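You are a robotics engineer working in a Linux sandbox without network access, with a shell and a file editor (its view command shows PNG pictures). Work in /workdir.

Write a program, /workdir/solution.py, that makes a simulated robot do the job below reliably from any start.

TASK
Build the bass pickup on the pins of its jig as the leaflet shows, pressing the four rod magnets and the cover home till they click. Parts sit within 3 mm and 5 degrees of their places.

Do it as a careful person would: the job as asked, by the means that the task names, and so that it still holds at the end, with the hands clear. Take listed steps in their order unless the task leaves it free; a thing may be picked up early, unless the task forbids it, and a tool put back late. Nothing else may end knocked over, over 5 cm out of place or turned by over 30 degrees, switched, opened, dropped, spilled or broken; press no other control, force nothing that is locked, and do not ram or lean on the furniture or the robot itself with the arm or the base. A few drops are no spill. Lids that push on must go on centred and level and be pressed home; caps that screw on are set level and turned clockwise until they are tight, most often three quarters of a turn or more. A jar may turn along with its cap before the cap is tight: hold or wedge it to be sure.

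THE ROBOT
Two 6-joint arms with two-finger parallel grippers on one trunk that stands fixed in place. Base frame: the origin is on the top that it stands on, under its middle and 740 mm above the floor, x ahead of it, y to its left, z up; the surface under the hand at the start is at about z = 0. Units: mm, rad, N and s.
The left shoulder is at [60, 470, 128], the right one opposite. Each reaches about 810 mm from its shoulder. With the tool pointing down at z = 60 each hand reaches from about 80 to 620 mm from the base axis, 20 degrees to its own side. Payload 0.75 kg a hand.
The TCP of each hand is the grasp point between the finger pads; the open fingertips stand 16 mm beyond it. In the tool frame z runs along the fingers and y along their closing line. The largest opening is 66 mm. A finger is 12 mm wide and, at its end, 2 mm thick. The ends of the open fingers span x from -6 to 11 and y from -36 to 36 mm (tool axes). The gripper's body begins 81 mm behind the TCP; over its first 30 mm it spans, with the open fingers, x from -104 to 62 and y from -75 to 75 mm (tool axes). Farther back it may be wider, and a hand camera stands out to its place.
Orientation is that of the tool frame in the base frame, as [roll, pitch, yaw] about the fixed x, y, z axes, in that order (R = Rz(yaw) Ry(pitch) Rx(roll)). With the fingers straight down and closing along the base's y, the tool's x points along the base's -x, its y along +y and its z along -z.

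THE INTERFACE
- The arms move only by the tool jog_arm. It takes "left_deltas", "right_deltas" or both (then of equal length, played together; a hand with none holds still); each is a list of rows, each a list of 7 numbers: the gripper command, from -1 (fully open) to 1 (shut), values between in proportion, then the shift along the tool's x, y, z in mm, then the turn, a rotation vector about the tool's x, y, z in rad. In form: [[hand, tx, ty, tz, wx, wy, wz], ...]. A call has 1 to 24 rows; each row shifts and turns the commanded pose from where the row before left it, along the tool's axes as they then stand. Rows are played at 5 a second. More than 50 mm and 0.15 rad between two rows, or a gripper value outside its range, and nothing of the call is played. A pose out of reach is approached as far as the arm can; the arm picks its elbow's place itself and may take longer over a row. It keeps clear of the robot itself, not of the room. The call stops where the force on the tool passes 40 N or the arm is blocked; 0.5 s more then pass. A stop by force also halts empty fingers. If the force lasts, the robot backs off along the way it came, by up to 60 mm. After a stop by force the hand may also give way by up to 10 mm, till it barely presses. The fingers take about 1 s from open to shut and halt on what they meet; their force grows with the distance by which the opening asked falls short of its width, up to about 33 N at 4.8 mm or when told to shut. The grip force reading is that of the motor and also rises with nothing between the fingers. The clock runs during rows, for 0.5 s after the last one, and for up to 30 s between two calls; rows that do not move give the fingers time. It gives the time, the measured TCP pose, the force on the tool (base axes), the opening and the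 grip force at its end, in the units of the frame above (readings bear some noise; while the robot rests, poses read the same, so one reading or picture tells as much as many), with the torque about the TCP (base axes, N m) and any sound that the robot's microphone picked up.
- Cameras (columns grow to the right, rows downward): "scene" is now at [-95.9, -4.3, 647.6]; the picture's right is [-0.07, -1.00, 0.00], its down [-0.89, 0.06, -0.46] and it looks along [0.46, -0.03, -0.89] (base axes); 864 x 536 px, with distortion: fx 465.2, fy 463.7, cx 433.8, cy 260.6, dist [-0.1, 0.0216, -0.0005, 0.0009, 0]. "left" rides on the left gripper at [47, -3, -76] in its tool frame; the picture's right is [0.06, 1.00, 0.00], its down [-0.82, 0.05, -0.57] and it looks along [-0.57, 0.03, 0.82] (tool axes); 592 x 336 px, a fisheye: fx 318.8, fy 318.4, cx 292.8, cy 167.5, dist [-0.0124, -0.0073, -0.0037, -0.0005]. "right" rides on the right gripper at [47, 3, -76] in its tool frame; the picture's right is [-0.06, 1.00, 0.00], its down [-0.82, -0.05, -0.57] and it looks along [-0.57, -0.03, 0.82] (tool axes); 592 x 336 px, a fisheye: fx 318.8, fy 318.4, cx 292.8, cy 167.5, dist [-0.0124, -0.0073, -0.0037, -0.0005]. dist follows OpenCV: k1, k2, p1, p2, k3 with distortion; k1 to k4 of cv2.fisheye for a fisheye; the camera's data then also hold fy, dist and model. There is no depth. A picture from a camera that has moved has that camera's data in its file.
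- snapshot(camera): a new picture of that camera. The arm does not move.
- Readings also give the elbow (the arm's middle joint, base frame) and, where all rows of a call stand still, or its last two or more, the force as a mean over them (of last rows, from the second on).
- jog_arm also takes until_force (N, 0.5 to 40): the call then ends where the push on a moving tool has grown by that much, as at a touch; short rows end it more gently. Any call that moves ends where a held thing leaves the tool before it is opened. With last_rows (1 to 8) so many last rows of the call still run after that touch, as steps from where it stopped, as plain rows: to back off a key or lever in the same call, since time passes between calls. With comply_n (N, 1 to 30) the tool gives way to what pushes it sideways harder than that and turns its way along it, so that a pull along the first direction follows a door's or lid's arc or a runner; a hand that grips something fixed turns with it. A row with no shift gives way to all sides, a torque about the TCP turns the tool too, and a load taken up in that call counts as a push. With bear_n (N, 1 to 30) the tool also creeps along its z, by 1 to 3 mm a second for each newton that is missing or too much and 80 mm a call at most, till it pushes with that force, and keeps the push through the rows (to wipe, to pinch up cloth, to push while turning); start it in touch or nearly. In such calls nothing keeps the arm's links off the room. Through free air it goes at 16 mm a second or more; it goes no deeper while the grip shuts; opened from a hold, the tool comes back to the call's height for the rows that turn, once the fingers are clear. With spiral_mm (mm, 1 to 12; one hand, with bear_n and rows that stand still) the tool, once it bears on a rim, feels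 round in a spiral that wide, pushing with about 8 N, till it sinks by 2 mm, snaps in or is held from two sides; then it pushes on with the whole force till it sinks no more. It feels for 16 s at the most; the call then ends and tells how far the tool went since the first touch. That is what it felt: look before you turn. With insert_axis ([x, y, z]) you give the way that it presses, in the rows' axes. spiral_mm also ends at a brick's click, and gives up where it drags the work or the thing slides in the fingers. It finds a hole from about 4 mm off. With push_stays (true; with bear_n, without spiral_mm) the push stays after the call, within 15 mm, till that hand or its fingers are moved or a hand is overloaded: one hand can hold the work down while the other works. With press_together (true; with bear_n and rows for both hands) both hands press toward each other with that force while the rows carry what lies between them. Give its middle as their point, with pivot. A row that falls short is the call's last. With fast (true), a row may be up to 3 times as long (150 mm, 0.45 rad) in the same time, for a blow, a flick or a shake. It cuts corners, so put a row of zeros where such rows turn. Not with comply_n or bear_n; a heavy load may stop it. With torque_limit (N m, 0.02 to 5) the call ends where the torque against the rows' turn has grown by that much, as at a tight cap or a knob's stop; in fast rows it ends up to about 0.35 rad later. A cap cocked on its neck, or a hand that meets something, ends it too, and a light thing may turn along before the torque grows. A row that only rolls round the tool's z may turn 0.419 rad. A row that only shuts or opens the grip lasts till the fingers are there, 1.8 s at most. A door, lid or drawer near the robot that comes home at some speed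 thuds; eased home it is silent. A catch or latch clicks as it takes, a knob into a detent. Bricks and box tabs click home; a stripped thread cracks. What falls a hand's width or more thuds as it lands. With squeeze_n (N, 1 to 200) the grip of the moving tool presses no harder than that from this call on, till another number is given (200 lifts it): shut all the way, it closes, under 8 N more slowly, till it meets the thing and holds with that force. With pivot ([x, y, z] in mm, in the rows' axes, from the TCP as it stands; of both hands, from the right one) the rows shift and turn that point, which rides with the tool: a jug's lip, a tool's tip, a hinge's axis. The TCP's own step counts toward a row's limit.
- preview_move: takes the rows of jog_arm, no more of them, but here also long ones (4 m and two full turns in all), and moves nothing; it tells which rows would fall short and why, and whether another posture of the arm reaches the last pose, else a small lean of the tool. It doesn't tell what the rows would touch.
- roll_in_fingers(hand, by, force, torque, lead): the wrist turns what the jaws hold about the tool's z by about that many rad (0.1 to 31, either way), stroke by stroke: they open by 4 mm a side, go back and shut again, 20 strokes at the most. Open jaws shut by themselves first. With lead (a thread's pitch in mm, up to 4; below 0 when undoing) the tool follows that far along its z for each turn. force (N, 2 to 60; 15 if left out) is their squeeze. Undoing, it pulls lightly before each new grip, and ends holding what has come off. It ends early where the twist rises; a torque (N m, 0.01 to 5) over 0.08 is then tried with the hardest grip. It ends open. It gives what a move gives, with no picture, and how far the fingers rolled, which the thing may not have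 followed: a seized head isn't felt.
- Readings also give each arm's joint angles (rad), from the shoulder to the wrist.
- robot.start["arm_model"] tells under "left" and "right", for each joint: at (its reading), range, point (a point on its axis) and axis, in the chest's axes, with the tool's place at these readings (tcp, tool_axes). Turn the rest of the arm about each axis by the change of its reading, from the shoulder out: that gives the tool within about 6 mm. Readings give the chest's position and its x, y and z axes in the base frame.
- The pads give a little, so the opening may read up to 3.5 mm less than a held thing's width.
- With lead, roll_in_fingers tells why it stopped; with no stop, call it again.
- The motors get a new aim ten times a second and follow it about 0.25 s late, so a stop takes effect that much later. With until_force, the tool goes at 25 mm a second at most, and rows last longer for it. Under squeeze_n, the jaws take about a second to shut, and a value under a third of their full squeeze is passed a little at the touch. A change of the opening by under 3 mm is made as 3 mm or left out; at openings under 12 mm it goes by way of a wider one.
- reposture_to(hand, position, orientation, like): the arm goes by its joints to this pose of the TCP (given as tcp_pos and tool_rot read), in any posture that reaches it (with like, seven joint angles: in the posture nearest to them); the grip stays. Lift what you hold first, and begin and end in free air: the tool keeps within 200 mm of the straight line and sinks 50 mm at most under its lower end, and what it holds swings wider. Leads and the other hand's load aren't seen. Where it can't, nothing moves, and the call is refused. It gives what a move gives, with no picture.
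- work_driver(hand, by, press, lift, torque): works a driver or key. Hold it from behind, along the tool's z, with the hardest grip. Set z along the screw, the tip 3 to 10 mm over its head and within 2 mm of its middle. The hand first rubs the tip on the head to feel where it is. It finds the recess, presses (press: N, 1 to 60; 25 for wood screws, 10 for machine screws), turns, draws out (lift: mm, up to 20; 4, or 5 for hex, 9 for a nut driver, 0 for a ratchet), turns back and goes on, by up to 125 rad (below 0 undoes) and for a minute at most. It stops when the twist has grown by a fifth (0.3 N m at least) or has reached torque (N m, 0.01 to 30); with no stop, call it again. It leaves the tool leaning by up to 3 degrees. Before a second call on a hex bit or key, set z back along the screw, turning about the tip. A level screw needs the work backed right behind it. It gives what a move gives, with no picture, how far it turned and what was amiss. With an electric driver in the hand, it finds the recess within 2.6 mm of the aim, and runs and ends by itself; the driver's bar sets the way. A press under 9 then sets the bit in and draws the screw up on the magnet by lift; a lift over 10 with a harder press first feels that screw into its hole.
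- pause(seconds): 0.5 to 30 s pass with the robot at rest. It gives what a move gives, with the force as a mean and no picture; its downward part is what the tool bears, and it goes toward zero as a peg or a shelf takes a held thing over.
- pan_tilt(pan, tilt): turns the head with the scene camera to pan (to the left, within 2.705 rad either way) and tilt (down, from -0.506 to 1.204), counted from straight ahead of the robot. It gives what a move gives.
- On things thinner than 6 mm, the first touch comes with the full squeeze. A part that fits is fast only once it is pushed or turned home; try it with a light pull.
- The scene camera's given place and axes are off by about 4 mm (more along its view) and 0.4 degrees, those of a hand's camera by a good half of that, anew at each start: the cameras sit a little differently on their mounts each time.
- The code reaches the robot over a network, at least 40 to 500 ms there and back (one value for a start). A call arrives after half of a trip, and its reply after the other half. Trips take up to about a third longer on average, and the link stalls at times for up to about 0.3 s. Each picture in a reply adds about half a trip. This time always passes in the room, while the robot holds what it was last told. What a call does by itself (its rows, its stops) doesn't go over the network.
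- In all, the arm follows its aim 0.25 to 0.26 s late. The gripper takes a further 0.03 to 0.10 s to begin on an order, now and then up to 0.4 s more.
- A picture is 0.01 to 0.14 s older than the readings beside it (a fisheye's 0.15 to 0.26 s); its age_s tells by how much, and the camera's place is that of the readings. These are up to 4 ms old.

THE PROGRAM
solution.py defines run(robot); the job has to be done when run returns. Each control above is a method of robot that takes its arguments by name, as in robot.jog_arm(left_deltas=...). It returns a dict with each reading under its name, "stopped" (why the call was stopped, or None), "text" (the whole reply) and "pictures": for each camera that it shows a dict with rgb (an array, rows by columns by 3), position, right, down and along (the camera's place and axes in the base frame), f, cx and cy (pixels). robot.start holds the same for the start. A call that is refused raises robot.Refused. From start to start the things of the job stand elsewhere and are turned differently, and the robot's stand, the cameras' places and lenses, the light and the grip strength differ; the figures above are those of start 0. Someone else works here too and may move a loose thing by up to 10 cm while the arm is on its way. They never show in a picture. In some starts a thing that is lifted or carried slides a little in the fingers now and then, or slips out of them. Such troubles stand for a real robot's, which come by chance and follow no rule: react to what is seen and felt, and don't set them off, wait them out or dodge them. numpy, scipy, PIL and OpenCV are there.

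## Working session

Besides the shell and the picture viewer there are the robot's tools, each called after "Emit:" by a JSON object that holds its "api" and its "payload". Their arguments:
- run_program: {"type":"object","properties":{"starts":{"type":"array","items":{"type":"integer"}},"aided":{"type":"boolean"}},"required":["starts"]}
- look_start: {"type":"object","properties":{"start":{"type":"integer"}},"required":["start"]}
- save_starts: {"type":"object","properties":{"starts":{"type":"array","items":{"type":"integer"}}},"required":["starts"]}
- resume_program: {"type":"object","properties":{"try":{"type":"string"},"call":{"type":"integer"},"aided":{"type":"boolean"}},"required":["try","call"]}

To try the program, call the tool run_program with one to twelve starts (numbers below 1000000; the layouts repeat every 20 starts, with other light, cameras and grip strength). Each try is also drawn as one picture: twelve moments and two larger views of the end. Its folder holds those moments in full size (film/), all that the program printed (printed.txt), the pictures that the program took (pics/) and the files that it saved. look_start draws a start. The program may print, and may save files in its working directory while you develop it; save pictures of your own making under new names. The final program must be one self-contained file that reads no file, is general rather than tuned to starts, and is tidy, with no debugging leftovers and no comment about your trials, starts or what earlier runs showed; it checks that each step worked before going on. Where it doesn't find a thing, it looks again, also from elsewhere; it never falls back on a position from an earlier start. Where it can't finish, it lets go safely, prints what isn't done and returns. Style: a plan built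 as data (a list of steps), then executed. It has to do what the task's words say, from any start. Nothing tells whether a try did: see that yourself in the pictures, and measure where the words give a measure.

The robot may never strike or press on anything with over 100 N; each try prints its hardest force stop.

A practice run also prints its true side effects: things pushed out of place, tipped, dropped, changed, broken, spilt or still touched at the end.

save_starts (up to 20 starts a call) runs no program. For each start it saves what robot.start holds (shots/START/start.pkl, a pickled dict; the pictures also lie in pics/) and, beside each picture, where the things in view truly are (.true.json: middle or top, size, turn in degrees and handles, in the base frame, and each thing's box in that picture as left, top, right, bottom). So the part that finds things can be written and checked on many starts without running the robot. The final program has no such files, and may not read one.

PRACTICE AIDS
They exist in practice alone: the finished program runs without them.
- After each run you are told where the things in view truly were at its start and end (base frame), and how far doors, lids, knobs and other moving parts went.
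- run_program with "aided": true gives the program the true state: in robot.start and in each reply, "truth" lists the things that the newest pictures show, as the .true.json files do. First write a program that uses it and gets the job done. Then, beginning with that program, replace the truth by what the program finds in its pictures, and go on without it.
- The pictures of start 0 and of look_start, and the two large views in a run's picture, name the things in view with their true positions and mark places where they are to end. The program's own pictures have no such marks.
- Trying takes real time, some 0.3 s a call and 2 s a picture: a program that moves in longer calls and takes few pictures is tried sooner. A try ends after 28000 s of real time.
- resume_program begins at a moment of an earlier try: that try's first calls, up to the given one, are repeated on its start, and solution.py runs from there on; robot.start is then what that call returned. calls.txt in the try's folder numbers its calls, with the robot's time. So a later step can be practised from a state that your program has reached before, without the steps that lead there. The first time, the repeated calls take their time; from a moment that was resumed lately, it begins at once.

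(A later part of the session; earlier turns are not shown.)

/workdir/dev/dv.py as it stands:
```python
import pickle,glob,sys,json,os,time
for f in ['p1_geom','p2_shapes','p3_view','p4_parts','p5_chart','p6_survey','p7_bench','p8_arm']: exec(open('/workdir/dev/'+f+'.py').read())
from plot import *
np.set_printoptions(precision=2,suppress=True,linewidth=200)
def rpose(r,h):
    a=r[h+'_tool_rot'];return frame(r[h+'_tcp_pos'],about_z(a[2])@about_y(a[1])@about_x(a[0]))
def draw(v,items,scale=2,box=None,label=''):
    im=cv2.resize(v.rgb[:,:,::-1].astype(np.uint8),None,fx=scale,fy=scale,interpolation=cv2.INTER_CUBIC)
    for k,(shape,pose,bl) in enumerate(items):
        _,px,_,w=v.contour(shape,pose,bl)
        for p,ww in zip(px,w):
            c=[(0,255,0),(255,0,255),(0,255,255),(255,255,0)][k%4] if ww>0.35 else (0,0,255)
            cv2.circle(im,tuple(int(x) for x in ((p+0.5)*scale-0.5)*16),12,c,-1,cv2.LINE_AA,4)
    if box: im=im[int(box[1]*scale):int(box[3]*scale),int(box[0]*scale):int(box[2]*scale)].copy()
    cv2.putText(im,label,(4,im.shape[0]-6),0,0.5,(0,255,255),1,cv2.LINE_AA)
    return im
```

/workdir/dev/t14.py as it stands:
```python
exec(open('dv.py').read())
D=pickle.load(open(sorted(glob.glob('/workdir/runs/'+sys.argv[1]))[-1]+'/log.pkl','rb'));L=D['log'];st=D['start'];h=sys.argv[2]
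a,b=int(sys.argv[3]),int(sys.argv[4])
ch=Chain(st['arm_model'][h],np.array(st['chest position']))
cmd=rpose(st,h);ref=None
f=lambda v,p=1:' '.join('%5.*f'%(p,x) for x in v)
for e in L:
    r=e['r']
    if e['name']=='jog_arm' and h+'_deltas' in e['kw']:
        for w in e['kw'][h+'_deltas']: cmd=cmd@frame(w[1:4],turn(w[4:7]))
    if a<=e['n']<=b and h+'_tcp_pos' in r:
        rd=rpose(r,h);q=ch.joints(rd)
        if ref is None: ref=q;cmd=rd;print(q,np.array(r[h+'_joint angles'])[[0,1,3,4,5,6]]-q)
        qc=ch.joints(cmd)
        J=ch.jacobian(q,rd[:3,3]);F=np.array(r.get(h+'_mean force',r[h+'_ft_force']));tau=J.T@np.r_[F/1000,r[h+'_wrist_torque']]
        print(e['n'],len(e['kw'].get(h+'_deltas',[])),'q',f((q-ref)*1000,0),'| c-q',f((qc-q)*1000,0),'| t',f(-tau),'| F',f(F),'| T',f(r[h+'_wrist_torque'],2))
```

Emit:
{"api": "run_program", "payload": {"starts": [118], "aided": true}}

```text
start 118: the program ran to its end; ended at 229 s after 211 calls; force stops 0; side effects: none; picture: runs/022_start118/film.png
truly, at the start (base frame, mm): long bobbin plate middle [231.0, 178.0, 17.0], turned -77.0 degrees; copper coil middle [392.0, -301.0, 6.0], turned 19.0 degrees; short bobbin plate middle [309.0, 195.0, 17.0], turned -77.0 degrees; rod magnet middle [167.0, -288.0, 5.0], turned 17.0 degrees; rod magnet middle [379.0, -204.0, 5.0], turned 147.0 degrees; rod magnet middle [442.0, -249.0, 5.0], turned -87.0 degrees; rod magnet middle [210.0, -76.0, 5.0], turned 118.0 degrees; oval pickup cover middle [254.0, -360.0, 8.0], turned -4.0 degrees; ribbed parts board middle [270.0, 186.0, 8.0], turned -77.0 degrees; magnet rack middle [250.0, -240.0, 7.0], turned -90.0 degrees; leaflet middle [592.0, -9.0, 133.0], turned -89.0 degrees
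truly, at the end (base frame, mm): long bobbin plate middle [231.0, 178.0, 17.0], turned -77.0 degrees; copper coil middle [392.0, -301.0, 6.0], turned 19.0 degrees; short bobbin plate middle [309.0, 195.0, 17.0], turned -77.0 degrees; rod magnet middle [167.0, -288.0, 5.0], turned 17.0 degrees; rod magnet middle [379.0, -204.0, 5.0], turned 147.0 degrees; rod magnet middle [442.0, -249.0, 5.0], turned -87.0 degrees; rod magnet middle [210.0, -76.0, 5.0], turned 118.0 degrees; oval pickup cover middle [254.0, -360.0, 8.0], turned -4.0 degrees; leaflet middle [592.0, -9.0, 133.0], turned -89.0 degrees; ribbed parts board middle [270.0, 186.0, 8.0], turned -77.0 degrees; magnet rack middle [250.0, -240.0, 7.0], turned -90.0 degrees
```

```bash
cd /workdir/dev; python3 t14.py '022*' right 7 110 | sed 's/   */ /g; s/| t [^|]*//' | cut -c1-150
```

```text
[ 1.01 0.66 0.93 0. 1.55 -0.73] [ 0. -0. -0. 0. 0. -0.]
7 2 q 0 0 0 0 0 0 | c-q 0 0 0 0 0 0 | F -9.7 -15.0 -4.8 | T 0.18 -0.21 0.03
8 3 q -0 1 -3 3 2 42 | c-q 0 -1 3 -3 -2 8 | F -8.6 -14.7 -3.9 | T 0.20 -0.19 0.03
9 2 q -1 0 -3 4 0 41 | c-q 1 -0 3 -4 -0 10 | F -7.5 -11.0 -2.2 | T 0.20 -0.22 0.01
10 2 q -1 2 -6 6 3 46 | c-q 1 -2 6 -6 -3 7 | F -5.8 -8.9 -2.3 | T 0.08 -0.11 0.00
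11 2 q -0 2 -6 6 3 46 | c-q 0 -2 6 -6 -3 8 | F -4.4 -8.6 -2.0 | T 0.12 -0.11 -0.01
12 2 q -1 3 -7 6 3 46 | c-q 1 -3 7 -6 -3 10 | F -0.2 -0.2 2.2 | T -0.02 -0.01 0.03
13 2 q -0 4 -8 2 5 56 | c-q 0 -4 8 -2 -5 2 | F 1.5 2.9 3.1 | T -0.08 0.13 0.00
14 2 q 0 3 -6 2 3 56 | c-q -0 -3 6 -2 -3 3 | F 1.0 2.9 2.4 | T -0.07 0.10 0.00
15 2 q 1 2 -4 2 2 57 | c-q -1 -2 4 -2 -2 4 | F -3.8 -5.2 -0.2 | T 0.14 0.02 0.03
16 2 q 0 2 -4 5 6 63 | c-q -0 -2 4 -5 -6 -1 | F -8.4 -13.0 -4.0 | T 0.23 -0.18 0.01
17 2 q 1 3 -9 3 8 64 | c-q -1 -3 9 -3 -8 -0 | F -7.8 -13.7 -3.8 | T 0.30 -0.12 0.02
18 2 q 1 3 -9 2 7 64 | c-q -1 -3 9 -2 -7 1 | F -7.4 -13.2 -3.0 | T 0.26 -0.07 0.05
19 2 q 2 3 -10 2 8 65 | c-q -2 -3 10 -2 -8 -1 | F -4.6 -8.5 -2.4 | T 0.28 -0.10 0.00
20 2 q 2 4 -11 2 8 65 | c-q -2 -4 11 -2 -8 -3 | F -4.3 -7.1 -2.2 | T 0.26 -0.08 0.01
21 2 q 2 4 -11 2 8 63 | c-q -2 -4 11 -2 -8 -2 | F -3.9 -7.2 -1.5 | T 0.22 -0.07 0.02
22 2 q 2 4 -11 2 8 63 | c-q -2 -4 11 -2 -8 -4 | F -3.9 -6.9 -2.0 | T 0.22 -0.12 0.02
23 2 q 2 4 -11 2 8 63 | c-q -2 -4 11 -2 -8 -6 | F -3.1 -5.6 -1.1 | T 0.22 -0.04 0.00
24 2 q 2 4 -12 4 10 58 | c-q -2 -4 12 -4 -10 -2 | F -7.7 -11.7 -4.3 | T 0.22 -0.17 0.00
25 2 q 2 5 -13 4 11 58 | c-q -2 -5 13 -4 -11 -4 | F -6.5 -11.9 -3.8 | T 0.21 -0.19 0.00
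26 2 q 2 6 -15 4 12 58 | c-q -2 -6 15 -4 -12 -5 | F -7.2 -10.7 -3.5 | T 0.16 -0.17 0.04
27 2 q 2 6 -16 4 13 58 | c-q -2 -6 16 -4 -13 -6 | F -6.2 -10.9 -2.6 | T 0.15 -0.17 -0.02
28 2 q 2 6 -17 4 13 58 | c-q -2 -6 17 -4 -13 -8 | F -6.1 -9.2 -1.7 | T 0.17 -0.17 -0.01
29 2 q 2 8 -19 2 15 54 | c-q -2 -8 19 -2 -15 -5 | F -1.2 -3.1 0.5 | T -0.01 0.09 0.02
30 2 q 2 8 -18 2 15 54 | c-q -2 -8 18 -2 -15 -7 | F -1.9 -2.8 0.8 | T -0.02 0.05 -0.02
31 2 q 2 8 -18 2 15 54 | c-q -2 -8 18 -2 -15 -9 | F -0.4 -2.7 0.7 | T -0.04 0.12 -0.01
32 2 q 2 8 -18 2 14 54 | c-q -2 -8 18 -2 -14 -10 | F -1.6 -2.2 0.4 | T -0.01 0.08 -0.06
33 2 q 3 7 -16 3 11 47 | c-q -3 -7 16 -3 -11 -5 | F -6.7 -9.9 -2.9 | T 0.14 -0.19 -0.04
34 2 q 2 7 -16 4 12 47 | c-q -2 -7 16 -4 -12 -6 | F 0.0 0.0 0.8 | T -0.03 -0.06 -0.01
35 2 q 2 8 -16 1 12 44 | c-q -2 -8 16 -1 -12 -5 | F 5.3 6.3 3.9 | T -0.21 0.21 -0.01
36 2 q 3 9 -17 -0 13 45 | c-q -3 -9 17 0 -13 -7 | F 2.7 3.2 2.7 | T -0.09 0.09 -0.04
37 2 q 3 8 -16 -0 12 45 | c-q -3 -8 16 0 -12 -8 | F -2.6 -5.2 -0.7 | T 0.06 0.02 -0.02
38 2 q 3 8 -16 -0 12 45 | c-q -3 -8 16 0 -12 -10 | F -3.1 -5.6 -0.7 | T 0.01 0.05 -0.04
39 2 q 3 7 -13 2 11 38 | c-q -3 -7 13 -2 -11 -4 | F -7.8 -12.4 -4.1 | T 0.21 -0.23 -0.04
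40 2 q 3 8 -15 2 13 38 | c-q -3 -8 15 -2 -13 -6 | F -7.7 -11.6 -3.1 | T 0.17 -0.15 -0.02
41 3 q 3 8 -16 0 14 3 | c-q -3 -8 16 -0 -14 -3 | F -5.8 -9.5 -2.7 | T 0.20 -0.08 0.01
42 3 q 3 9 -17 3 58 4 | c-q -3 -9 17 -3 -8 -4 | F -1.4 -2.0 -0.1 | T 0.25 -0.09 0.02
43 2 q 3 8 -16 3 57 4 | c-q -3 -8 16 -3 -5 -4 | F -2.2 -3.3 -0.3 | T 0.27 -0.05 -0.01
44 2 q 3 9 -16 4 58 4 | c-q -3 -9 16 -4 -5 -4 | F 1.1 0.8 0.7 | T 0.16 -0.04 0.03
45 2 q 3 9 -11 3 58 4 | c-q -3 -9 11 -3 -4 -4 | F 5.9 8.2 3.1 | T -0.09 0.14 0.03
46 2 q 3 9 -9 3 57 4 | c-q -3 -9 9 -3 -1 -4 | F 2.4 3.9 1.5 | T -0.06 0.06 0.00
47 2 q 4 11 -13 4 65 3 | c-q -4 -11 13 -4 -8 -3 | F -6.4 -10.7 -2.9 | T 0.21 -0.19 0.00
48 2 q 4 11 -15 4 66 3 | c-q -4 -11 15 -4 -7 -3 | F -0.1 0.2 -0.2 | T 0.01 -0.08 0.01
49 2 q 4 11 -14 4 66 3 | c-q -4 -11 14 -4 -5 -3 | F -2.7 -2.8 -0.9 | T 0.10 -0.08 -0.06
50 2 q 3 11 -14 4 66 5 | c-q -3 -11 14 -4 -4 -5 | F -1.7 -3.5 -1.6 | T 0.11 -0.11 -0.02
51 2 q 3 10 -10 4 64 4 | c-q -3 -10 10 -4 -0 -4 | F 4.0 4.9 2.0 | T 0.04 0.02 -0.01
52 2 q 2 10 -11 5 75 2 | c-q -2 -10 11 -5 -10 -2 | F -7.5 -12.3 -4.4 | T 0.21 -0.19 -0.03
53 2 q 2 10 -12 6 75 2 | c-q -2 -10 12 -5 -12 -2 | F -6.9 -11.9 -5.2 | T 0.16 -0.21 -0.04
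54 2 q 3 10 -13 4 74 3 | c-q -3 -10 13 -4 -12 -3 | F -4.1 -6.4 -1.5 | T -0.01 0.06 0.00
55 2 q 2 10 -13 4 75 3 | c-q -2 -10 13 -4 -14 -3 | F -3.6 -6.3 -1.1 | T -0.04 0.06 -0.01
56 2 q 2 11 -14 4 76 4 | c-q -2 -11 14 -4 -17 -4 | F -3.1 -5.9 -1.8 | T -0.04 0.11 0.01
57 2 q 2 11 -15 4 76 4 | c-q -2 -11 15 -4 -19 -4 | F -2.8 -5.1 -1.3 | T -0.02 0.05 0.00
58 2 q 2 10 -14 4 73 4 | c-q -2 -10 14 -4 -17 -4 | F -2.6 -4.9 -0.5 | T -0.15 0.18 -0.01
59 2 q 2 10 -14 4 74 4 | c-q -2 -10 14 -4 -19 -4 | F -2.4 -2.6 0.1 | T -0.16 0.18 -0.02
60 2 q 2 12 -17 4 74 3 | c-q -2 -12 17 -4 -21 -3 | F -4.0 -6.4 -1.4 | T -0.12 0.09 -0.02
61 2 q 2 12 -13 5 59 3 | c-q -2 -12 13 -5 -8 -3 | F 3.1 5.7 2.7 | T -0.23 0.08 -0.04
62 2 q 2 12 -13 5 59 3 | c-q -2 -12 13 -5 -9 -3 | F -4.3 -6.1 -2.0 | T 0.07 -0.09 0.01
63 2 q 2 12 -14 5 60 3 | c-q -2 -12 14 -5 -11 -3 | F -2.9 -5.5 -2.4 | T 0.06 -0.02 0.00
64 2 q 2 11 -13 5 58 3 | c-q -2 -11 13 -5 -11 -3 | F -8.3 -13.2 -4.0 | T 0.15 -0.11 -0.03
65 2 q 2 12 -17 5 60 3 | c-q -2 -12 17 -5 -14 -3 | F -7.4 -11.2 -4.0 | T 0.13 -0.12 -0.05
66 2 q 2 13 -19 5 62 3 | c-q -2 -13 19 -5 -18 -3 | F -1.1 -3.5 -0.9 | T -0.17 0.14 0.02
67 2 q 2 13 -19 4 61 3 | c-q -2 -13 19 -4 -19 -3 | F -4.8 -8.2 -2.6 | T -0.01 0.04 0.00
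68 2 q 2 13 -20 5 61 3 | c-q -2 -13 20 -4 -20 -3 | F -5.1 -8.4 -2.0 | T -0.03 0.04 0.01
69 2 q 3 13 -22 5 62 3 | c-q -3 -13 22 -4 -22 -3 | F -4.8 -7.9 -1.8 | T -0.11 0.11 0.01
70 2 q 3 14 -23 3 61 4 | c-q -3 -14 23 -3 -23 -4 | F -2.3 -3.7 0.3 | T -0.22 0.17 0.04
71 2 q 2 13 -21 4 59 3 | c-q -2 -13 21 -4 -23 -3 | F -2.4 -3.9 1.4 | T -0.19 0.19 -0.01
72 2 q 2 14 -23 4 60 3 | c-q -2 -14 23 -4 -25 -3 | F -4.6 -8.0 -1.9 | T -0.08 0.13 -0.02
73 2 q 2 14 -18 4 45 3 | c-q -2 -14 18 -4 -11 -3 | F 2.8 7.3 3.1 | T -0.22 0.12 -0.02
74 2 q 2 13 -17 4 44 3 | c-q -2 -13 17 -4 -12 -3 | F 2.6 5.6 2.1 | T -0.18 0.11 -0.01
75 3 q 2 12 -15 3 16 2 | c-q -2 -12 15 -3 -16 -2 | F -0.5 -1.1 0.4 | T -0.17 0.18 0.01
76 3 q 2 51 -16 3 14 2 | c-q -2 -1 16 -3 -15 -2 | F -4.6 -7.9 -0.2 | T -0.13 0.03 0.04
77 2 q 2 52 -16 3 13 2 | c-q -2 1 16 -3 -13 -2 | F -2.9 -4.7 1.3 | T -0.27 0.10 0.02
78 2 q 2 59 -18 4 14 2 | c-q -2 -3 18 -4 -14 -2 | F -4.3 -8.3 0.4 | T 0.02 -0.06 0.01
79 2 q 2 59 -19 4 14 2 | c-q -2 -0 19 -4 -14 -2 | F -2.6 -3.5 1.4 | T -0.11 -0.04 -0.01
80 2 q 2 63 -16 3 12 3 | c-q -2 -1 16 -3 -13 -3 | F -5.2 -9.4 -0.8 | T 0.08 -0.08 0.02
81 2 q 2 65 -13 2 8 3 | c-q -3 0 13 -2 -9 -3 | F 3.8 4.9 3.9 | T -0.22 0.12 0.00
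82 2 q 2 69 -10 4 7 3 | c-q -2 -1 10 -4 -8 -3 | F -6.5 -11.4 -2.0 | T 0.16 -0.16 0.04
83 2 q 2 69 -10 4 8 3 | c-q -2 2 10 -4 -8 -3 | F 0.1 -1.3 1.8 | T -0.20 0.07 0.01
84 2 q 2 75 -12 4 9 3 | c-q -2 -1 12 -4 -9 -3 | F -7.4 -12.3 -1.5 | T 0.22 -0.20 -0.02
85 2 q 2 75 -12 4 9 3 | c-q -2 2 12 -4 -9 -3 | F -2.9 -3.6 0.4 | T -0.04 0.02 -0.01
86 2 q 2 76 -12 3 9 3 | c-q -2 4 12 -3 -9 -3 | F 0.4 1.0 2.8 | T -0.15 0.03 0.00
87 2 q 2 80 -11 3 12 1 | c-q -2 -3 11 -3 -12 -1 | F -6.5 -11.1 -1.4 | T 0.10 0.01 -0.03
88 2 q 2 81 -13 0 13 2 | c-q -3 -7 13 -0 -13 -2 | F -5.4 -9.8 -1.8 | T 0.20 -0.06 0.05
89 2 q 2 80 -11 0 10 2 | c-q -3 -8 11 -0 -10 -2 | F 2.9 4.6 1.8 | T -0.17 0.18 0.01
90 2 q 2 80 -11 0 10 2 | c-q -3 -12 11 -0 -10 -2 | F -4.5 -9.8 -2.3 | T 0.26 -0.11 -0.01
91 2 q 2 80 -12 1 13 2 | c-q -2 -15 12 -1 -13 -2 | F -7.0 -11.1 -5.0 | T 0.27 -0.09 0.01
92 2 q 2 80 -15 1 11 2 | c-q -2 -18 15 -1 -11 -2 | F 6.4 8.5 2.9 | T -0.24 0.11 0.00
93 2 q 2 80 -14 1 11 1 | c-q -2 -21 14 -1 -11 -1 | F -2.2 -2.9 -1.7 | T 0.05 -0.07 -0.03
94 2 q 2 80 -14 1 10 3 | c-q -3 -24 14 -1 -10 -3 | F 2.0 3.4 -0.7 | T 0.00 -0.04 -0.01
95 2 q 3 79 -14 1 10 3 | c-q -3 -26 14 -1 -10 -3 | F 3.5 5.8 -1.3 | T 0.15 -0.12 0.01
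96 2 q 3 81 -17 2 13 2 | c-q -3 -31 17 -2 -13 -2 | F 8.1 12.1 2.1 | T -0.24 0.07 -0.01
97 2 q 2 79 -15 3 11 2 | c-q -2 -32 15 -3 -11 -2 | F 1.4 2.8 -1.9 | T 0.17 -0.20 -0.03
98 2 q 3 79 -15 1 13 2 | c-q -3 -34 15 -1 -13 -2 | F 0.4 1.7 -3.3 | T 0.12 -0.16 0.03
99 2 q 2 78 -15 1 13 2 | c-q -2 -37 15 -1 -13 -2 | F 6.7 9.8 -0.3 | T -0.19 0.19 0.01
100 2 q 2 78 -16 1 14 2 | c-q -2 -40 16 -1 -14 -2 | F 3.0 3.6 -2.3 | T 0.01 0.03 0.02
101 2 q 3 76 -14 2 12 2 | c-q -3 -41 14 -2 -12 -2 | F -0.4 -0.3 -4.8 | T 0.27 -0.10 -0.01
102 2 q 3 73 -17 -0 12 4 | c-q -3 -41 17 0 -12 -4 | F 10.4 16.1 1.5 | T -0.24 0.12 -0.04
103 2 q 3 71 -15 1 10 4 | c-q -3 -42 15 -1 -10 -4 | F 4.4 6.4 -2.4 | T 0.07 -0.07 -0.04
104 2 q 2 70 -13 1 10 3 | c-q -2 -44 13 -1 -10 -3 | F 1.8 2.4 -3.8 | T 0.24 -0.17 0.00
105 2 q 3 60 -9 1 8 3 | c-q -3 -37 9 -1 -8 -3 | F 9.1 15.9 1.9 | T -0.21 0.16 0.00
106 2 q 2 59 -9 1 9 3 | c-q -3 -39 9 -1 -9 -3 | F 3.9 3.8 -2.8 | T 0.13 -0.10 -0.03
107 2 q 2 61 -14 2 14 3 | c-q -2 -44 14 -2 -14 -3 | F -0.5 -0.8 -4.6 | T 0.23 -0.16 -0.02
108 2 q 2 55 -11 1 11 3 | c-q -2 -40 11 -1 -11 -3 | F 7.7 12.1 0.8 | T -0.25 0.14 0.02
109 3 q 3 44 -14 1 14 3 | c-q -3 -44 14 -1 -14 -3 | F 4.4 7.0 -2.1 | T -0.16 0.02 0.03
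110 3 q 2 38 35 3 13 2 | c-q -2 -37 15 -3 -12 -1 | F 9.7 15.9 1.2 | T -0.22 0.09 0.01
```

```bash
cd /workdir/dev; sed -i 's/J=ch.jacobian(q,rd\[:3,3\])/J=ch.jacobian(q,rd[:3,3]-ch.hand*rd[:3,2])/; s/f(-tau),.*$/f(-tau[:3]),f(-tau[3:],2))/' t14.py; python3 t14.py '022*' right 7 211 | sed 's/   */ /g' | cut -c1-150 | awk 'NR<36||(NR>69&&NR<174)' | cut -d' ' -f1,4-
```

```text
[ 0.93 0. 1.55 -0.73] [ 0. -0. -0. 0. 0. -0.]
7 0 0 0 0 0 0 | c-q 0 0 0 0 0 0 | t -0.2 1.1 -1.3 0.08 0.26 0.03
8 -0 1 -3 3 2 42 | c-q 0 -1 3 -3 -2 8 | t 0.2 1.4 -1.0 0.06 0.27 0.03
9 -1 0 -3 4 0 41 | c-q 1 -0 3 -4 -0 10 | t -0.3 1.7 -0.5 0.08 0.29 0.01
10 -1 2 -6 6 3 46 | c-q 1 -2 6 -6 -3 7 | t -0.1 0.9 -0.6 0.05 0.13 0.00
11 -0 2 -6 6 3 46 | c-q 0 -2 6 -6 -3 8 | t 0.4 0.9 -0.5 0.03 0.16 -0.01
12 -1 3 -7 6 3 46 | c-q 1 -3 7 -6 -3 10 | t -0.1 1.2 0.6 0.02 -0.01 0.03
13 -0 4 -8 2 5 56 | c-q 0 -4 8 -2 -5 2 | t -0.1 0.9 0.8 -0.07 -0.14 -0.00
14 0 3 -6 2 3 56 | c-q -0 -3 6 -2 -3 3 | t -0.4 0.6 0.6 -0.05 -0.11 -0.00
15 1 2 -4 2 2 57 | c-q -1 -2 4 -2 -2 4 | t -0.3 1.2 0.0 -0.09 0.11 0.03
16 0 2 -4 5 6 63 | c-q -0 -2 4 -5 -6 -1 | t -0.1 1.1 -1.0 0.03 0.29 0.01
17 1 3 -9 3 8 64 | c-q -1 -3 9 -3 -8 -0 | t 0.3 1.3 -0.9 -0.06 0.32 0.02
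18 1 3 -9 2 7 64 | c-q -1 -3 9 -2 -7 1 | t 0.3 1.6 -0.7 -0.08 0.26 0.05
19 2 3 -10 2 8 65 | c-q -2 -3 10 -2 -8 -1 | t 0.3 0.9 -0.5 -0.06 0.29 0.00
20 2 4 -11 2 8 65 | c-q -2 -4 11 -2 -8 -3 | t 0.0 0.7 -0.4 -0.07 0.26 0.01
21 2 4 -11 2 8 63 | c-q -2 -4 11 -2 -8 -2 | t 0.2 1.0 -0.3 -0.06 0.22 0.02
22 2 4 -11 2 8 63 | c-q -2 -4 11 -2 -8 -4 | t 0.2 0.7 -0.4 -0.01 0.25 0.02
23 2 4 -11 2 8 63 | c-q -2 -4 11 -2 -8 -6 | t 0.2 0.9 -0.2 -0.08 0.21 0.00
24 2 4 -12 4 10 58 | c-q -2 -4 12 -4 -10 -2 | t -0.2 0.7 -1.1 0.03 0.28 0.00
25 2 5 -13 4 11 58 | c-q -2 -5 13 -4 -11 -4 | t 0.4 0.9 -0.9 0.05 0.28 0.00
26 2 6 -15 4 12 58 | c-q -2 -6 15 -4 -12 -5 | t -0.3 0.8 -0.9 0.06 0.23 0.04
27 2 6 -16 4 13 58 | c-q -2 -6 16 -4 -13 -6 | t 0.3 1.2 -0.6 0.06 0.22 -0.02
28 2 6 -17 4 13 58 | c-q -2 -6 17 -4 -13 -8 | t -0.2 1.5 -0.3 0.05 0.23 -0.01
29 2 8 -19 2 15 54 | c-q -2 -8 19 -2 -15 -5 | t 0.3 0.8 0.1 -0.07 -0.06 0.02
30 2 8 -18 2 15 54 | c-q -2 -8 18 -2 -15 -7 | t -0.1 1.0 0.2 -0.03 -0.04 -0.02
31 2 8 -18 2 15 54 | c-q -2 -8 18 -2 -15 -9 | t 0.6 0.8 0.1 -0.08 -0.10 -0.01
32 2 8 -18 2 14 54 | c-q -2 -8 18 -2 -14 -10 | t -0.0 0.7 0.1 -0.06 -0.05 -0.06
33 3 7 -16 3 11 47 | c-q -3 -7 16 -3 -11 -5 | t -0.2 1.0 -0.7 0.09 0.22 -0.04
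34 2 7 -16 4 12 47 | c-q -2 -7 16 -4 -12 -6 | t 0.0 0.4 0.2 0.07 0.01 -0.01
35 2 8 -16 1 12 44 | c-q -2 -8 16 -1 -12 -5 | t 0.6 0.2 0.9 -0.07 -0.29 -0.01
36 3 9 -17 -0 13 45 | c-q -3 -9 17 0 -13 -7 | t 0.4 0.5 0.7 -0.03 -0.12 -0.04
37 3 8 -16 -0 12 45 | c-q -3 -8 16 0 -12 -8 | t 0.3 0.8 -0.2 -0.05 0.04 -0.02
38 3 8 -16 -0 12 45 | c-q -3 -8 16 0 -12 -10 | t 0.2 0.8 -0.3 -0.05 -0.02 -0.04
39 3 7 -13 2 11 38 | c-q -3 -7 13 -2 -11 -4 | t -0.0 0.9 -1.0 0.08 0.30 -0.04
40 3 8 -15 2 13 38 | c-q -3 -8 15 -2 -13 -6 | t -0.2 1.2 -0.8 0.04 0.22 -0.02
75 2 12 -15 3 16 2 | c-q -2 -12 15 -3 -16 -2 | t 0.1 0.2 -0.1 -0.06 -0.24 0.01
76 2 51 -16 3 14 2 | c-q -2 -1 16 -3 -15 -2 | t 0.1 1.3 -0.4 0.05 -0.13 0.04
77 2 52 -16 3 13 2 | c-q -2 1 16 -3 -13 -2 | t -0.0 1.4 0.0 0.06 -0.28 0.02
78 2 59 -18 4 14 2 | c-q -2 -3 18 -4 -14 -2 | t 0.4 1.8 -0.0 0.04 0.05 0.01
79 2 59 -19 4 14 2 | c-q -2 -0 19 -4 -14 -2 | t -0.2 1.4 0.3 0.09 -0.07 -0.02
80 2 63 -16 3 12 3 | c-q -2 -1 16 -3 -13 -3 | t 0.3 1.4 -0.4 0.03 0.11 0.02
81 2 65 -13 2 8 3 | c-q -3 0 13 -2 -9 -3 | t 0.4 0.9 1.1 0.01 -0.25 -0.00
82 2 69 -10 4 7 3 | c-q -2 -1 10 -4 -8 -3 | t 0.2 1.2 -0.7 0.05 0.22 0.04
83 2 69 -10 4 8 3 | c-q -2 2 10 -4 -8 -3 | t 0.4 0.9 0.3 0.05 -0.21 0.01
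84 2 75 -12 4 9 3 | c-q -2 -1 12 -4 -9 -3 | t 0.1 1.7 -0.5 0.05 0.29 -0.02
85 2 75 -12 4 9 3 | c-q -2 2 12 -4 -9 -3 | t -0.3 0.9 -0.0 0.00 -0.04 -0.01
86 2 76 -12 3 9 3 | c-q -2 4 12 -3 -9 -3 | t -0.1 1.2 0.7 0.05 -0.14 -0.00
87 2 80 -11 3 12 1 | c-q -2 -3 11 -3 -12 -1 | t 0.2 1.3 -0.7 -0.06 0.08 -0.02
88 2 81 -13 0 13 2 | c-q -3 -7 13 -0 -13 -2 | t 0.3 0.9 -0.7 -0.05 0.20 0.05
89 2 80 -11 0 10 2 | c-q -3 -8 11 -0 -10 -2 | t 0.0 -0.1 0.5 -0.06 -0.24 0.01
90 2 80 -11 0 10 2 | c-q -3 -12 11 -0 -10 -2 | t 0.7 0.7 -0.7 -0.04 0.28 -0.01
91 2 80 -12 1 13 2 | c-q -2 -15 12 -1 -13 -2 | t -0.1 -0.5 -1.6 -0.06 0.28 0.02
92 2 80 -15 1 11 2 | c-q -2 -18 15 -1 -11 -2 | t 0.5 -0.3 0.9 0.03 -0.26 -0.00
93 2 80 -14 1 11 1 | c-q -2 -21 14 -1 -11 -1 | t -0.2 -0.3 -0.5 0.03 0.08 -0.03
94 2 80 -14 1 10 3 | c-q -3 -24 14 -1 -10 -3 | t -0.0 -1.0 -0.1 0.03 0.02 -0.01
95 3 79 -14 1 10 3 | c-q -3 -26 14 -1 -10 -3 | t -0.1 -1.6 -0.0 0.02 0.19 0.01
96 3 81 -17 2 13 2 | c-q -3 -31 17 -2 -13 -2 | t 0.3 -1.3 0.8 0.07 -0.24 -0.02
97 2 79 -15 3 11 2 | c-q -2 -32 15 -3 -11 -2 | t -0.1 -1.3 -0.2 0.08 0.25 -0.04
98 3 79 -15 1 13 2 | c-q -3 -34 15 -1 -13 -2 | t -0.3 -1.9 -0.8 0.08 0.19 0.02
99 2 78 -15 1 13 2 | c-q -2 -37 15 -1 -13 -2 | t 0.3 -2.3 -0.0 -0.06 -0.26 0.01
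100 2 78 -16 1 14 2 | c-q -2 -40 16 -1 -14 -2 | t 0.3 -2.0 -0.6 -0.03 -0.01 0.02
101 3 76 -14 2 12 2 | c-q -3 -41 14 -2 -12 -2 | t -0.1 -2.3 -1.2 -0.06 0.28 -0.00
102 3 73 -17 -0 12 4 | c-q -3 -41 17 0 -12 -4 | t 0.2 -2.5 0.7 0.02 -0.27 -0.04
103 3 71 -15 1 10 4 | c-q -3 -42 15 -1 -10 -4 | t 0.2 -2.4 -0.4 0.02 0.10 -0.04
104 2 70 -13 1 10 3 | c-q -2 -44 13 -1 -10 -3 | t 0.1 -2.2 -0.8 0.02 0.29 -0.00
105 3 60 -9 1 8 3 | c-q -3 -37 9 -1 -8 -3 | t -0.4 -2.2 0.7 -0.03 -0.26 0.00
106 2 59 -9 1 9 3 | c-q -3 -39 9 -1 -9 -3 | t 0.7 -2.2 -0.6 0.01 0.16 -0.03
107 2 61 -14 2 14 3 | c-q -2 -44 14 -2 -14 -3 | t 0.0 -2.1 -1.1 0.01 0.28 -0.02
108 2 55 -11 1 11 3 | c-q -2 -40 11 -1 -11 -3 | t 0.1 -2.2 0.3 0.01 -0.29 0.02
109 3 44 -14 1 14 3 | c-q -3 -44 14 -1 -14 -3 | t -0.0 -2.7 -0.6 0.07 -0.15 0.03
110 2 38 35 3 13 2 | c-q -2 -37 15 -3 -12 -1 | t -0.1 -2.6 0.7 0.04 -0.23 0.01
111 2 38 35 2 14 2 | c-q -2 -38 16 -2 -14 -2 | t -0.1 -2.6 0.6 0.00 -0.26 -0.01
112 2 37 36 3 12 2 | c-q -2 -37 17 -3 -12 -2 | t 0.1 -1.7 0.7 0.04 -0.26 -0.03
113 2 37 43 3 7 3 | c-q -2 -37 11 -3 -7 -3 | t 0.7 -2.5 0.8 0.02 -0.26 -0.03
114 3 37 43 4 11 3 | c-q -3 -36 12 -4 -11 -3 | t -0.3 -1.5 -0.6 0.07 0.27 0.00
115 2 35 44 5 9 2 | c-q -2 -35 13 -5 -9 -2 | t 0.4 -1.8 -0.7 0.03 0.29 -0.02
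116 2 35 43 5 11 2 | c-q -2 -35 16 -5 -11 -1 | t -0.3 -1.6 -0.5 0.07 0.24 -0.03
117 2 35 43 4 12 2 | c-q -3 -35 17 -4 -12 -2 | t 0.3 -2.6 0.6 0.03 -0.20 -0.06
118 2 35 43 4 12 2 | c-q -2 -35 18 -4 -12 -2 | t 0.0 -1.6 0.9 0.06 -0.24 0.01
119 1 34 50 5 7 1 | c-q -2 -34 13 -5 -7 -1 | t -0.0 -2.1 0.9 0.04 -0.23 -0.01
120 2 33 51 5 7 2 | c-q -2 -33 13 -5 -7 -2 | t -0.0 -1.7 -0.1 0.05 0.21 0.03
121 2 32 52 5 9 2 | c-q -2 -32 11 -5 -9 -2 | t 0.3 -1.3 -1.0 0.05 0.28 0.03
122 1 32 51 6 10 1 | c-q -2 -31 10 -6 -9 -1 | t 0.4 -1.6 -1.0 0.08 0.26 -0.05
123 2 31 49 6 12 2 | c-q -2 -31 11 -6 -12 -1 | t 0.1 -0.9 -1.2 0.03 0.31 -0.03
124 2 30 49 3 12 2 | c-q -2 -30 10 -3 -12 -2 | t 0.1 -1.0 -0.9 -0.04 0.23 -0.01
125 2 30 41 2 15 4 | c-q -2 -30 16 -2 -15 -4 | t 0.3 -0.5 -1.1 -0.06 0.29 0.04
126 2 30 38 4 18 1 | c-q -2 -29 18 -4 -18 -1 | t -0.5 -0.3 -1.1 -0.06 0.29 0.02
127 2 28 38 5 17 3 | c-q -2 -28 16 -5 -16 -3 | t -0.6 -1.2 -0.9 0.07 -0.05 -0.03
128 1 29 35 4 19 3 | c-q -1 -29 18 -4 -19 -3 | t -0.7 -1.3 -1.6 0.07 0.27 -0.00
129 2 29 32 3 20 3 | c-q -2 -29 19 -3 -19 -3 | t -0.1 -0.9 -1.5 0.05 0.28 -0.02
130 2 28 30 1 15 3 | c-q -2 -28 20 -1 -14 -3 | t -0.1 -1.4 0.4 -0.04 -0.26 -0.02
131 2 28 30 1 15 3 | c-q -2 -28 18 -1 -15 -3 | t 0.3 -1.0 -0.6 -0.04 0.12 0.03
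132 2 27 30 2 14 3 | c-q -2 -27 16 -2 -14 -3 | t -0.7 -0.9 -0.6 -0.04 0.07 -0.02
133 2 28 29 1 16 3 | c-q -2 -27 16 -1 -16 -3 | t -0.1 -0.8 -1.3 -0.04 0.27 0.03
134 2 27 28 2 16 3 | c-q -2 -27 16 -2 -16 -3 | t -0.5 -1.1 -0.7 0.06 -0.11 0.01
135 2 27 28 3 16 3 | c-q -2 -26 14 -3 -16 -3 | t -0.3 -0.6 -1.0 0.04 0.23 0.06
136 2 27 25 3 18 4 | c-q -2 -27 15 -3 -18 -4 | t 0.1 -0.9 -1.1 0.06 0.20 0.03
137 2 27 23 2 18 3 | c-q -2 -26 16 -2 -18 -3 | t -0.2 -0.6 -1.3 0.06 0.25 -0.00
138 2 26 22 4 19 3 | c-q -2 -25 16 -4 -19 -3 | t 0.3 -1.0 -0.6 0.09 -0.14 -0.03
139 2 26 20 4 20 3 | c-q -2 -26 16 -4 -20 -3 | t -0.1 -0.6 -1.1 0.05 -0.03 -0.00
140 1 27 16 6 20 2 | c-q -2 -26 18 -6 -20 -2 | t 0.1 -0.7 -1.4 0.08 0.24 -0.00
141 2 28 15 1 15 3 | c-q -2 -27 18 -1 -14 -3 | t 0.1 -1.3 0.9 -0.05 -0.27 0.02
142 2 27 16 1 14 3 | c-q -2 -27 15 -1 -14 -3 | t -0.2 -0.9 0.1 -0.03 -0.07 -0.01
143 2 24 -0 1 12 3 | c-q -2 -24 0 -1 -12 -3 | t -0.1 -1.2 -1.4 0.04 -0.10 0.03
144 54 24 -2 -0 10 3 | c-q -4 -24 2 -0 -10 -3 | t 0.4 -1.6 -0.6 -0.04 -0.02 -0.02
145 54 26 -18 -1 21 4 | c-q -3 -26 17 1 -21 -3 | t 0.3 -1.1 -0.0 0.05 -0.19 -0.03
146 54 27 -19 -0 22 3 | c-q -1 -27 19 -0 -22 -2 | t -0.0 -1.1 0.1 0.00 -0.30 -0.00
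147 56 25 -17 1 20 4 | c-q -1 -25 16 -1 -20 -4 | t 0.0 -1.2 -0.1 0.02 -0.17 -0.00
148 57 25 -16 1 17 2 | c-q -1 -25 16 -1 -17 -1 | t 0.4 -0.9 0.0 0.01 -0.17 -0.04
149 58 25 -17 1 18 2 | c-q 0 -25 17 -1 -18 -1 | t -0.2 -1.1 -0.3 0.04 -0.14 -0.03
150 59 24 -11 -1 12 2 | c-q -0 -24 11 0 -12 -1 | t 0.1 -1.6 0.8 0.03 -0.33 -0.00
151 60 25 -13 -1 13 3 | c-q 0 -25 13 0 -13 -2 | t 0.2 -2.0 0.5 0.04 -0.28 -0.02
152 64 24 -12 -1 13 3 | c-q -1 -24 12 0 -13 -3 | t -0.0 -1.4 -0.4 0.01 -0.10 0.04
153 65 25 -14 -1 14 4 | c-q -1 -25 14 0 -14 -4 | t 0.5 -0.9 -0.2 0.04 0.01 0.01
154 66 24 -12 0 13 5 | c-q -1 -23 12 -1 -13 -5 | t 0.3 -0.8 -0.3 0.05 0.07 0.04
155 66 24 -13 0 13 5 | c-q -2 -23 13 -1 -13 -5 | t -0.1 -0.8 0.1 0.00 -0.01 -0.01
156 66 24 -14 0 14 5 | c-q -4 -23 14 -1 -14 -5 | t -0.0 -0.9 -0.4 -0.01 0.10 -0.04
157 66 22 -12 -1 13 5 | c-q -5 -22 12 1 -13 -5 | t -1.0 -0.6 -0.3 0.03 -0.01 -0.03
158 66 22 -14 -1 14 5 | c-q -7 -22 13 1 -14 -5 | t -0.0 -1.3 -0.5 0.01 -0.00 -0.03
159 64 21 -12 -0 12 3 | c-q -6 -21 11 -0 -12 -2 | t -0.3 -1.1 -1.0 0.04 0.17 -0.00
160 63 22 -14 -0 13 3 | c-q -7 -22 14 -0 -13 -2 | t -0.9 -1.1 -0.6 0.03 -0.01 -0.01
161 61 22 -14 -0 14 -0 | c-q -6 -22 14 -0 -14 0 | t -0.5 -0.3 -0.4 0.03 0.06 -0.05
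162 61 21 -14 -0 14 4 | c-q -7 -21 14 -0 -14 -3 | t 0.3 -0.1 -0.9 -0.05 0.29 0.04
163 59 21 -15 0 15 3 | c-q -7 -20 15 -1 -15 -3 | t -0.3 -1.0 -1.0 -0.07 0.12 0.00
164 58 19 -13 -0 12 4 | c-q -7 -19 13 -0 -12 -3 | t -0.5 -0.3 -0.9 -0.01 0.29 -0.01
165 55 18 -13 -0 13 3 | c-q -7 -18 12 -0 -13 -3 | t -0.3 -0.7 -1.3 -0.01 0.28 -0.03
166 53 19 -16 -0 15 1 | c-q -6 -19 15 -0 -15 -1 | t -0.7 -0.3 -0.8 -0.01 0.13 -0.02
167 52 20 -17 -0 16 -0 | c-q -6 -19 17 0 -16 1 | t 0.3 -0.4 -0.9 -0.01 0.24 -0.04
168 50 19 -18 -2 16 1 | c-q -6 -19 17 1 -16 -1 | t 0.0 -0.1 -0.4 -0.02 0.07 0.05
169 49 19 -17 -1 14 0 | c-q -7 -18 17 0 -14 -0 | t -0.2 -0.7 -0.6 -0.01 0.04 0.01
170 46 19 -17 -1 14 1 | c-q -5 -18 17 0 -14 -0 | t 0.1 -0.6 0.2 0.01 -0.10 -0.00
171 46 19 -18 -1 15 0 | c-q -7 -19 18 0 -15 -0 | t -0.4 -0.9 0.1 -0.04 -0.06 -0.02
172 45 18 -17 -1 15 -1 | c-q -7 -18 17 0 -15 1 | t 0.3 -0.6 0.8 -0.03 -0.25 -0.04
173 43 17 -15 0 14 1 | c-q -6 -17 15 -1 -14 -0 | t -0.2 -0.9 0.3 0.01 -0.20 -0.01
174 42 17 -15 0 14 2 | c-q -7 -17 15 -1 -14 -2 | t -0.5 -0.5 0.0 0.00 -0.21 0.01
175 40 17 -16 0 15 3 | c-q -6 -17 16 -1 -15 -3 | t -0.3 -1.1 -0.4 0.01 -0.17 0.04
176 40 18 -17 0 15 3 | c-q -7 -18 17 -1 -15 -3 | t -0.5 -0.8 -0.2 -0.04 -0.16 0.01
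177 7 14 -26 -1 24 3 | c-q -7 -14 26 1 -24 -3 | t 0.0 0.5 -1.2 -0.04 0.18 0.03
178 6 17 -31 52 25 5 | c-q -6 -17 31 -2 -25 -5 | t -0.2 0.1 0.0 0.03 -0.29 0.01
```

```bash
cd /workdir/dev; python3 t14.py '021*' right 191 262 | sed 's/   */ /g' | cut -c1-150 | cut -d' ' -f1,4-
```

```text
[0.93 1.13 0.44 1.54] [-0. -0. -0. 0. 0. -0.]
191 0 0 0 0 0 0 | c-q 0 0 0 0 0 0 | t -0.1 -0.3 0.8 -0.04 0.28 -0.03
192 -2 0 0 6 2 -7 | c-q 0 6 -2 4 -2 -5 | t -0.3 0.2 0.8 0.07 0.23 0.05
193 -3 1 1 7 2 -8 | c-q 2 6 -5 -3 -2 1 | t -0.0 0.4 0.6 0.04 0.13 0.03
194 -3 1 1 11 2 -12 | c-q 2 7 -1 4 -5 -5 | t -0.1 0.6 0.8 0.04 0.04 0.06
195 -3 1 0 11 4 -14 | c-q 1 7 1 8 -7 -9 | t -0.2 0.7 0.7 0.05 -0.03 0.03
196 -3 1 1 11 4 -14 | c-q 4 9 1 12 -10 -10 | t 0.0 0.6 0.6 0.05 -0.03 0.04
197 -4 1 2 14 2 -19 | c-q 2 9 -3 4 -5 -2 | t -0.2 0.5 0.7 0.04 0.07 0.03
198 -4 1 4 26 3 -29 | c-q 4 10 -0 2 -9 -2 | t -0.0 0.5 1.0 0.07 -0.20 0.06
199 -4 1 5 29 1 -31 | c-q 1 11 -0 4 -6 -6 | t 0.1 1.0 0.7 0.07 -0.16 0.05
200 -4 2 6 42 2 -47 | c-q 1 11 -0 -5 -7 5 | t -0.1 0.8 1.0 0.02 -0.22 0.00
201 -4 2 6 38 2 -43 | c-q -0 11 1 2 -7 -5 | t -0.0 1.0 0.5 -0.02 -0.08 -0.02
202 -5 3 6 41 4 -47 | c-q -0 12 1 4 -9 -5 | t -0.2 1.0 0.5 0.02 -0.11 0.02
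203 -5 3 8 44 1 -48 | c-q 3 13 -0 5 -10 -6 | t 0.0 1.0 0.5 0.06 -0.23 0.05
204 -5 5 7 54 -2 -60 | c-q 5 13 3 3 -10 -2 | t 0.3 1.1 1.0 0.02 -0.25 0.02
205 -3 6 8 52 -5 -56 | c-q 3 13 -0 0 -6 -1 | t -0.1 1.1 0.9 -0.06 -0.14 -0.06
206 -5 6 9 54 -2 -62 | c-q 3 12 -3 -4 -6 6 | t 0.0 0.9 -0.1 -0.05 -0.08 -0.06
207 -5 8 10 59 -2 -67 | c-q 3 12 1 5 -10 -4 | t -0.0 1.1 0.5 0.05 -0.11 0.05
208 -5 11 10 63 -2 -70 | c-q 5 12 3 8 -11 -7 | t -0.0 1.3 0.6 0.03 -0.25 0.03
209 -5 11 12 66 -3 -74 | c-q 2 12 -2 -1 -8 1 | t -0.1 0.8 0.8 -0.02 -0.09 -0.01
210 -5 11 13 69 -4 -79 | c-q 1 14 -0 6 -8 -7 | t -0.3 1.0 0.7 0.06 -0.08 0.04
211 -4 12 14 79 -5 -87 | c-q 3 15 0 6 -10 -7 | t 0.0 1.2 0.8 0.05 -0.25 0.03
212 -4 16 15 88 -7 -97 | c-q 5 13 2 5 -11 -6 | t 0.1 1.2 0.8 0.05 -0.26 0.03
213 -5 17 4 42 -7 -46 | c-q 7 15 -12 6 -5 -5 | t 0.3 1.1 -1.5 -0.04 0.14 -0.04
214 -5 18 3 40 -6 -43 | c-q 10 12 -11 3 -7 -1 | t 0.1 1.0 -1.3 -0.02 0.20 -0.01
215 2 18 2 31 -7 -30 | c-q 7 8 -9 5 -7 -3 | t 0.2 0.7 -1.2 -0.01 0.02 -0.02
216 -1 18 -0 25 -5 -29 | c-q 1 10 -8 15 -3 -16 | t -0.2 1.1 -0.9 0.03 0.26 0.02
217 -2 18 -1 24 -4 -28 | c-q 4 8 -9 8 -4 -6 | t 0.0 0.5 -1.0 -0.03 0.18 -0.04
218 -1 18 -1 15 -5 -16 | c-q 4 4 -9 7 -2 -7 | t 0.1 0.2 -0.9 0.00 0.18 0.01
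219 -2 19 -3 13 -2 -14 | c-q 5 0 -8 2 -3 -0 | t 0.1 -0.2 -0.8 -0.05 0.23 -0.05
220 -2 19 -3 4 -1 -3 | c-q 5 -3 -9 2 -3 -1 | t 0.1 -0.5 -0.8 -0.04 0.22 -0.04
221 -1 18 -3 6 -2 -4 | c-q 5 1 -10 5 -2 -5 | t -0.0 0.1 -0.9 0.02 0.19 0.02
222 -1 18 -4 3 -2 -1 | c-q 5 -3 -9 -1 -1 1 | t -0.0 -0.5 -0.5 0.02 0.24 0.03
223 -1 18 -5 -11 1 12 | c-q 6 -7 -9 4 -3 -1 | t 0.2 -0.8 -0.7 -0.04 0.25 -0.05
224 -2 18 -6 -7 2 8 | c-q 6 -4 -9 6 -5 -3 | t 0.3 -0.2 -1.2 -0.00 0.19 0.01
225 -1 18 -7 -9 1 11 | c-q 5 -7 -9 -1 -2 2 | t 0.1 -0.7 -0.8 -0.05 0.17 -0.06
226 -0 18 -8 -17 1 20 | c-q 5 -8 -10 0 -1 1 | t 0.3 -0.9 -0.9 -0.05 0.27 -0.04
227 -0 17 -8 -18 2 22 | c-q 5 -8 -11 -1 -1 3 | t -0.0 -0.6 -1.0 -0.05 0.24 -0.05
228 0 17 -9 -21 2 24 | c-q 3 -5 -10 6 -1 -6 | t 0.1 -0.5 -1.0 -0.02 0.29 -0.02
229 -4 17 -11 -20 9 23 | c-q 3 -6 -7 5 -6 -7 | t -0.3 -0.3 -0.6 -0.04 0.21 -0.04
230 -3 16 -12 -27 8 29 | c-q 3 -8 -10 -0 -2 0 | t -0.2 -0.9 -1.0 0.01 0.24 -0.00
232 -7 4 -24 -65 23 67 | c-q 2 -28 -11 -4 -1 5 | t -0.1 -1.8 -1.3 -0.05 0.29 -0.04
233 -7 4 -7 -3 5 -4 | c-q 4 8 1 -0 -7 2 | t -0.1 0.7 1.2 0.06 -0.27 0.05
235 -7 4 -4 1 3 -7 | c-q 6 8 -2 -5 -7 8 | t 0.2 0.7 1.0 0.07 -0.28 0.07
236 -6 5 -5 -4 5 -2 | c-q 6 9 1 6 -11 -2 | t 0.2 0.8 0.5 0.04 -0.28 0.01
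237 -2 6 -14 -38 1 37 | c-q 6 11 -15 -3 1 7 | t 0.2 1.1 -1.3 -0.08 0.19 -0.07
238 -3 6 -15 -48 6 49 | c-q 5 -0 -12 -7 -0 11 | t 0.1 0.3 -0.9 0.00 0.23 0.01
239 -5 6 -16 -47 10 43 | c-q 0 4 -11 -1 -0 4 | t -0.2 0.6 -0.7 0.04 0.30 0.03
240 -5 6 -17 -50 11 47 | c-q 2 5 -10 2 -2 1 | t -0.4 0.8 -0.7 0.09 0.13 0.08
241 -5 6 -19 -62 13 61 | c-q 4 0 -11 2 -3 2 | t 0.0 0.0 -1.1 -0.07 0.26 -0.06
242 -5 6 -19 -53 11 54 | c-q 5 5 -13 -2 -3 4 | t 0.1 0.5 -0.7 0.07 0.09 0.05
243 -6 5 -19 -61 14 61 | c-q 3 -3 -12 -8 0 12 | t 0.1 -0.3 -0.7 -0.04 0.27 -0.01
244 -6 5 -20 -62 15 61 | c-q 3 -6 -12 -13 1 18 | t -0.0 -0.6 -0.4 -0.03 0.31 -0.02
245 -7 5 -21 -73 19 71 | c-q 5 -8 -11 -8 -4 15 | t -0.1 -0.9 -0.5 -0.08 0.25 -0.06
246 -7 5 -22 -70 20 69 | c-q 6 -3 -12 -4 -6 10 | t -0.2 -0.1 -0.4 0.02 0.18 0.02
247 -6 5 -22 -71 17 70 | c-q 5 -2 -12 -3 -4 8 | t -0.2 -0.1 -0.7 -0.02 0.19 -0.02
248 -6 5 -23 -73 18 72 | c-q 4 -2 -11 -1 -4 5 | t -0.1 -0.3 -0.7 -0.03 0.17 -0.00
249 -6 4 -23 -79 19 78 | c-q 4 -6 -12 -5 -2 10 | t 0.1 -0.5 -1.1 0.00 0.28 -0.00
250 -5 4 -25 -83 19 83 | c-q 5 -3 -10 4 -5 0 | t 0.1 -0.2 -0.8 0.06 0.08 0.04
251 -5 4 -26 -84 19 85 | c-q 1 -5 -12 -3 -0 7 | t 0.0 -0.3 -1.0 -0.02 0.28 -0.02
252 -6 4 -28 -96 25 98 | c-q 3 -11 -10 -1 -4 5 | t 0.0 -0.8 -1.3 -0.01 0.26 -0.04
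253 -6 3 -27 -93 24 95 | c-q 3 -5 -13 2 -3 1 | t -0.2 -0.3 -1.4 0.02 0.21 0.02
254 -6 3 -29 -102 23 105 | c-q 2 -8 -11 3 -0 -1 | t 0.0 -0.5 -1.2 -0.05 0.31 -0.03
255 -5 3 -30 -101 25 106 | c-q 7 -13 -11 -9 -3 14 | t 0.1 -1.0 -0.8 -0.04 0.14 -0.03
256 -9 3 -21 -69 25 66 | c-q 3 -13 1 -1 -8 5 | t -0.3 -1.2 1.1 0.05 -0.07 0.04
257 -5 3 -21 -71 20 71 | c-q 7 3 -13 1 -10 5 | t 0.2 0.0 -0.8 0.03 -0.26 0.02
258 -6 2 -20 -66 20 65 | c-q 2 3 -15 -4 -5 6 | t -0.3 0.2 -0.9 -0.01 0.08 -0.02
259 -6 2 -21 -68 19 68 | c-q 1 4 -14 -2 -4 4 | t -0.3 0.1 -0.8 -0.03 0.03 -0.03
260 -7 2 -22 -76 21 77 | c-q 6 -2 -13 -3 -6 8 | t 0.1 -0.6 -0.9 -0.04 0.01 -0.04
261 -7 3 -26 -83 23 82 | c-q 7 2 -10 10 -10 -4 | t 0.1 -0.1 -0.7 0.05 -0.10 0.06
262 -7 3 -25 -81 21 83 | c-q 8 -2 -13 -6 -6 12 | t 0.3 -0.4 -1.2 -0.08 0.03 -0.07
```

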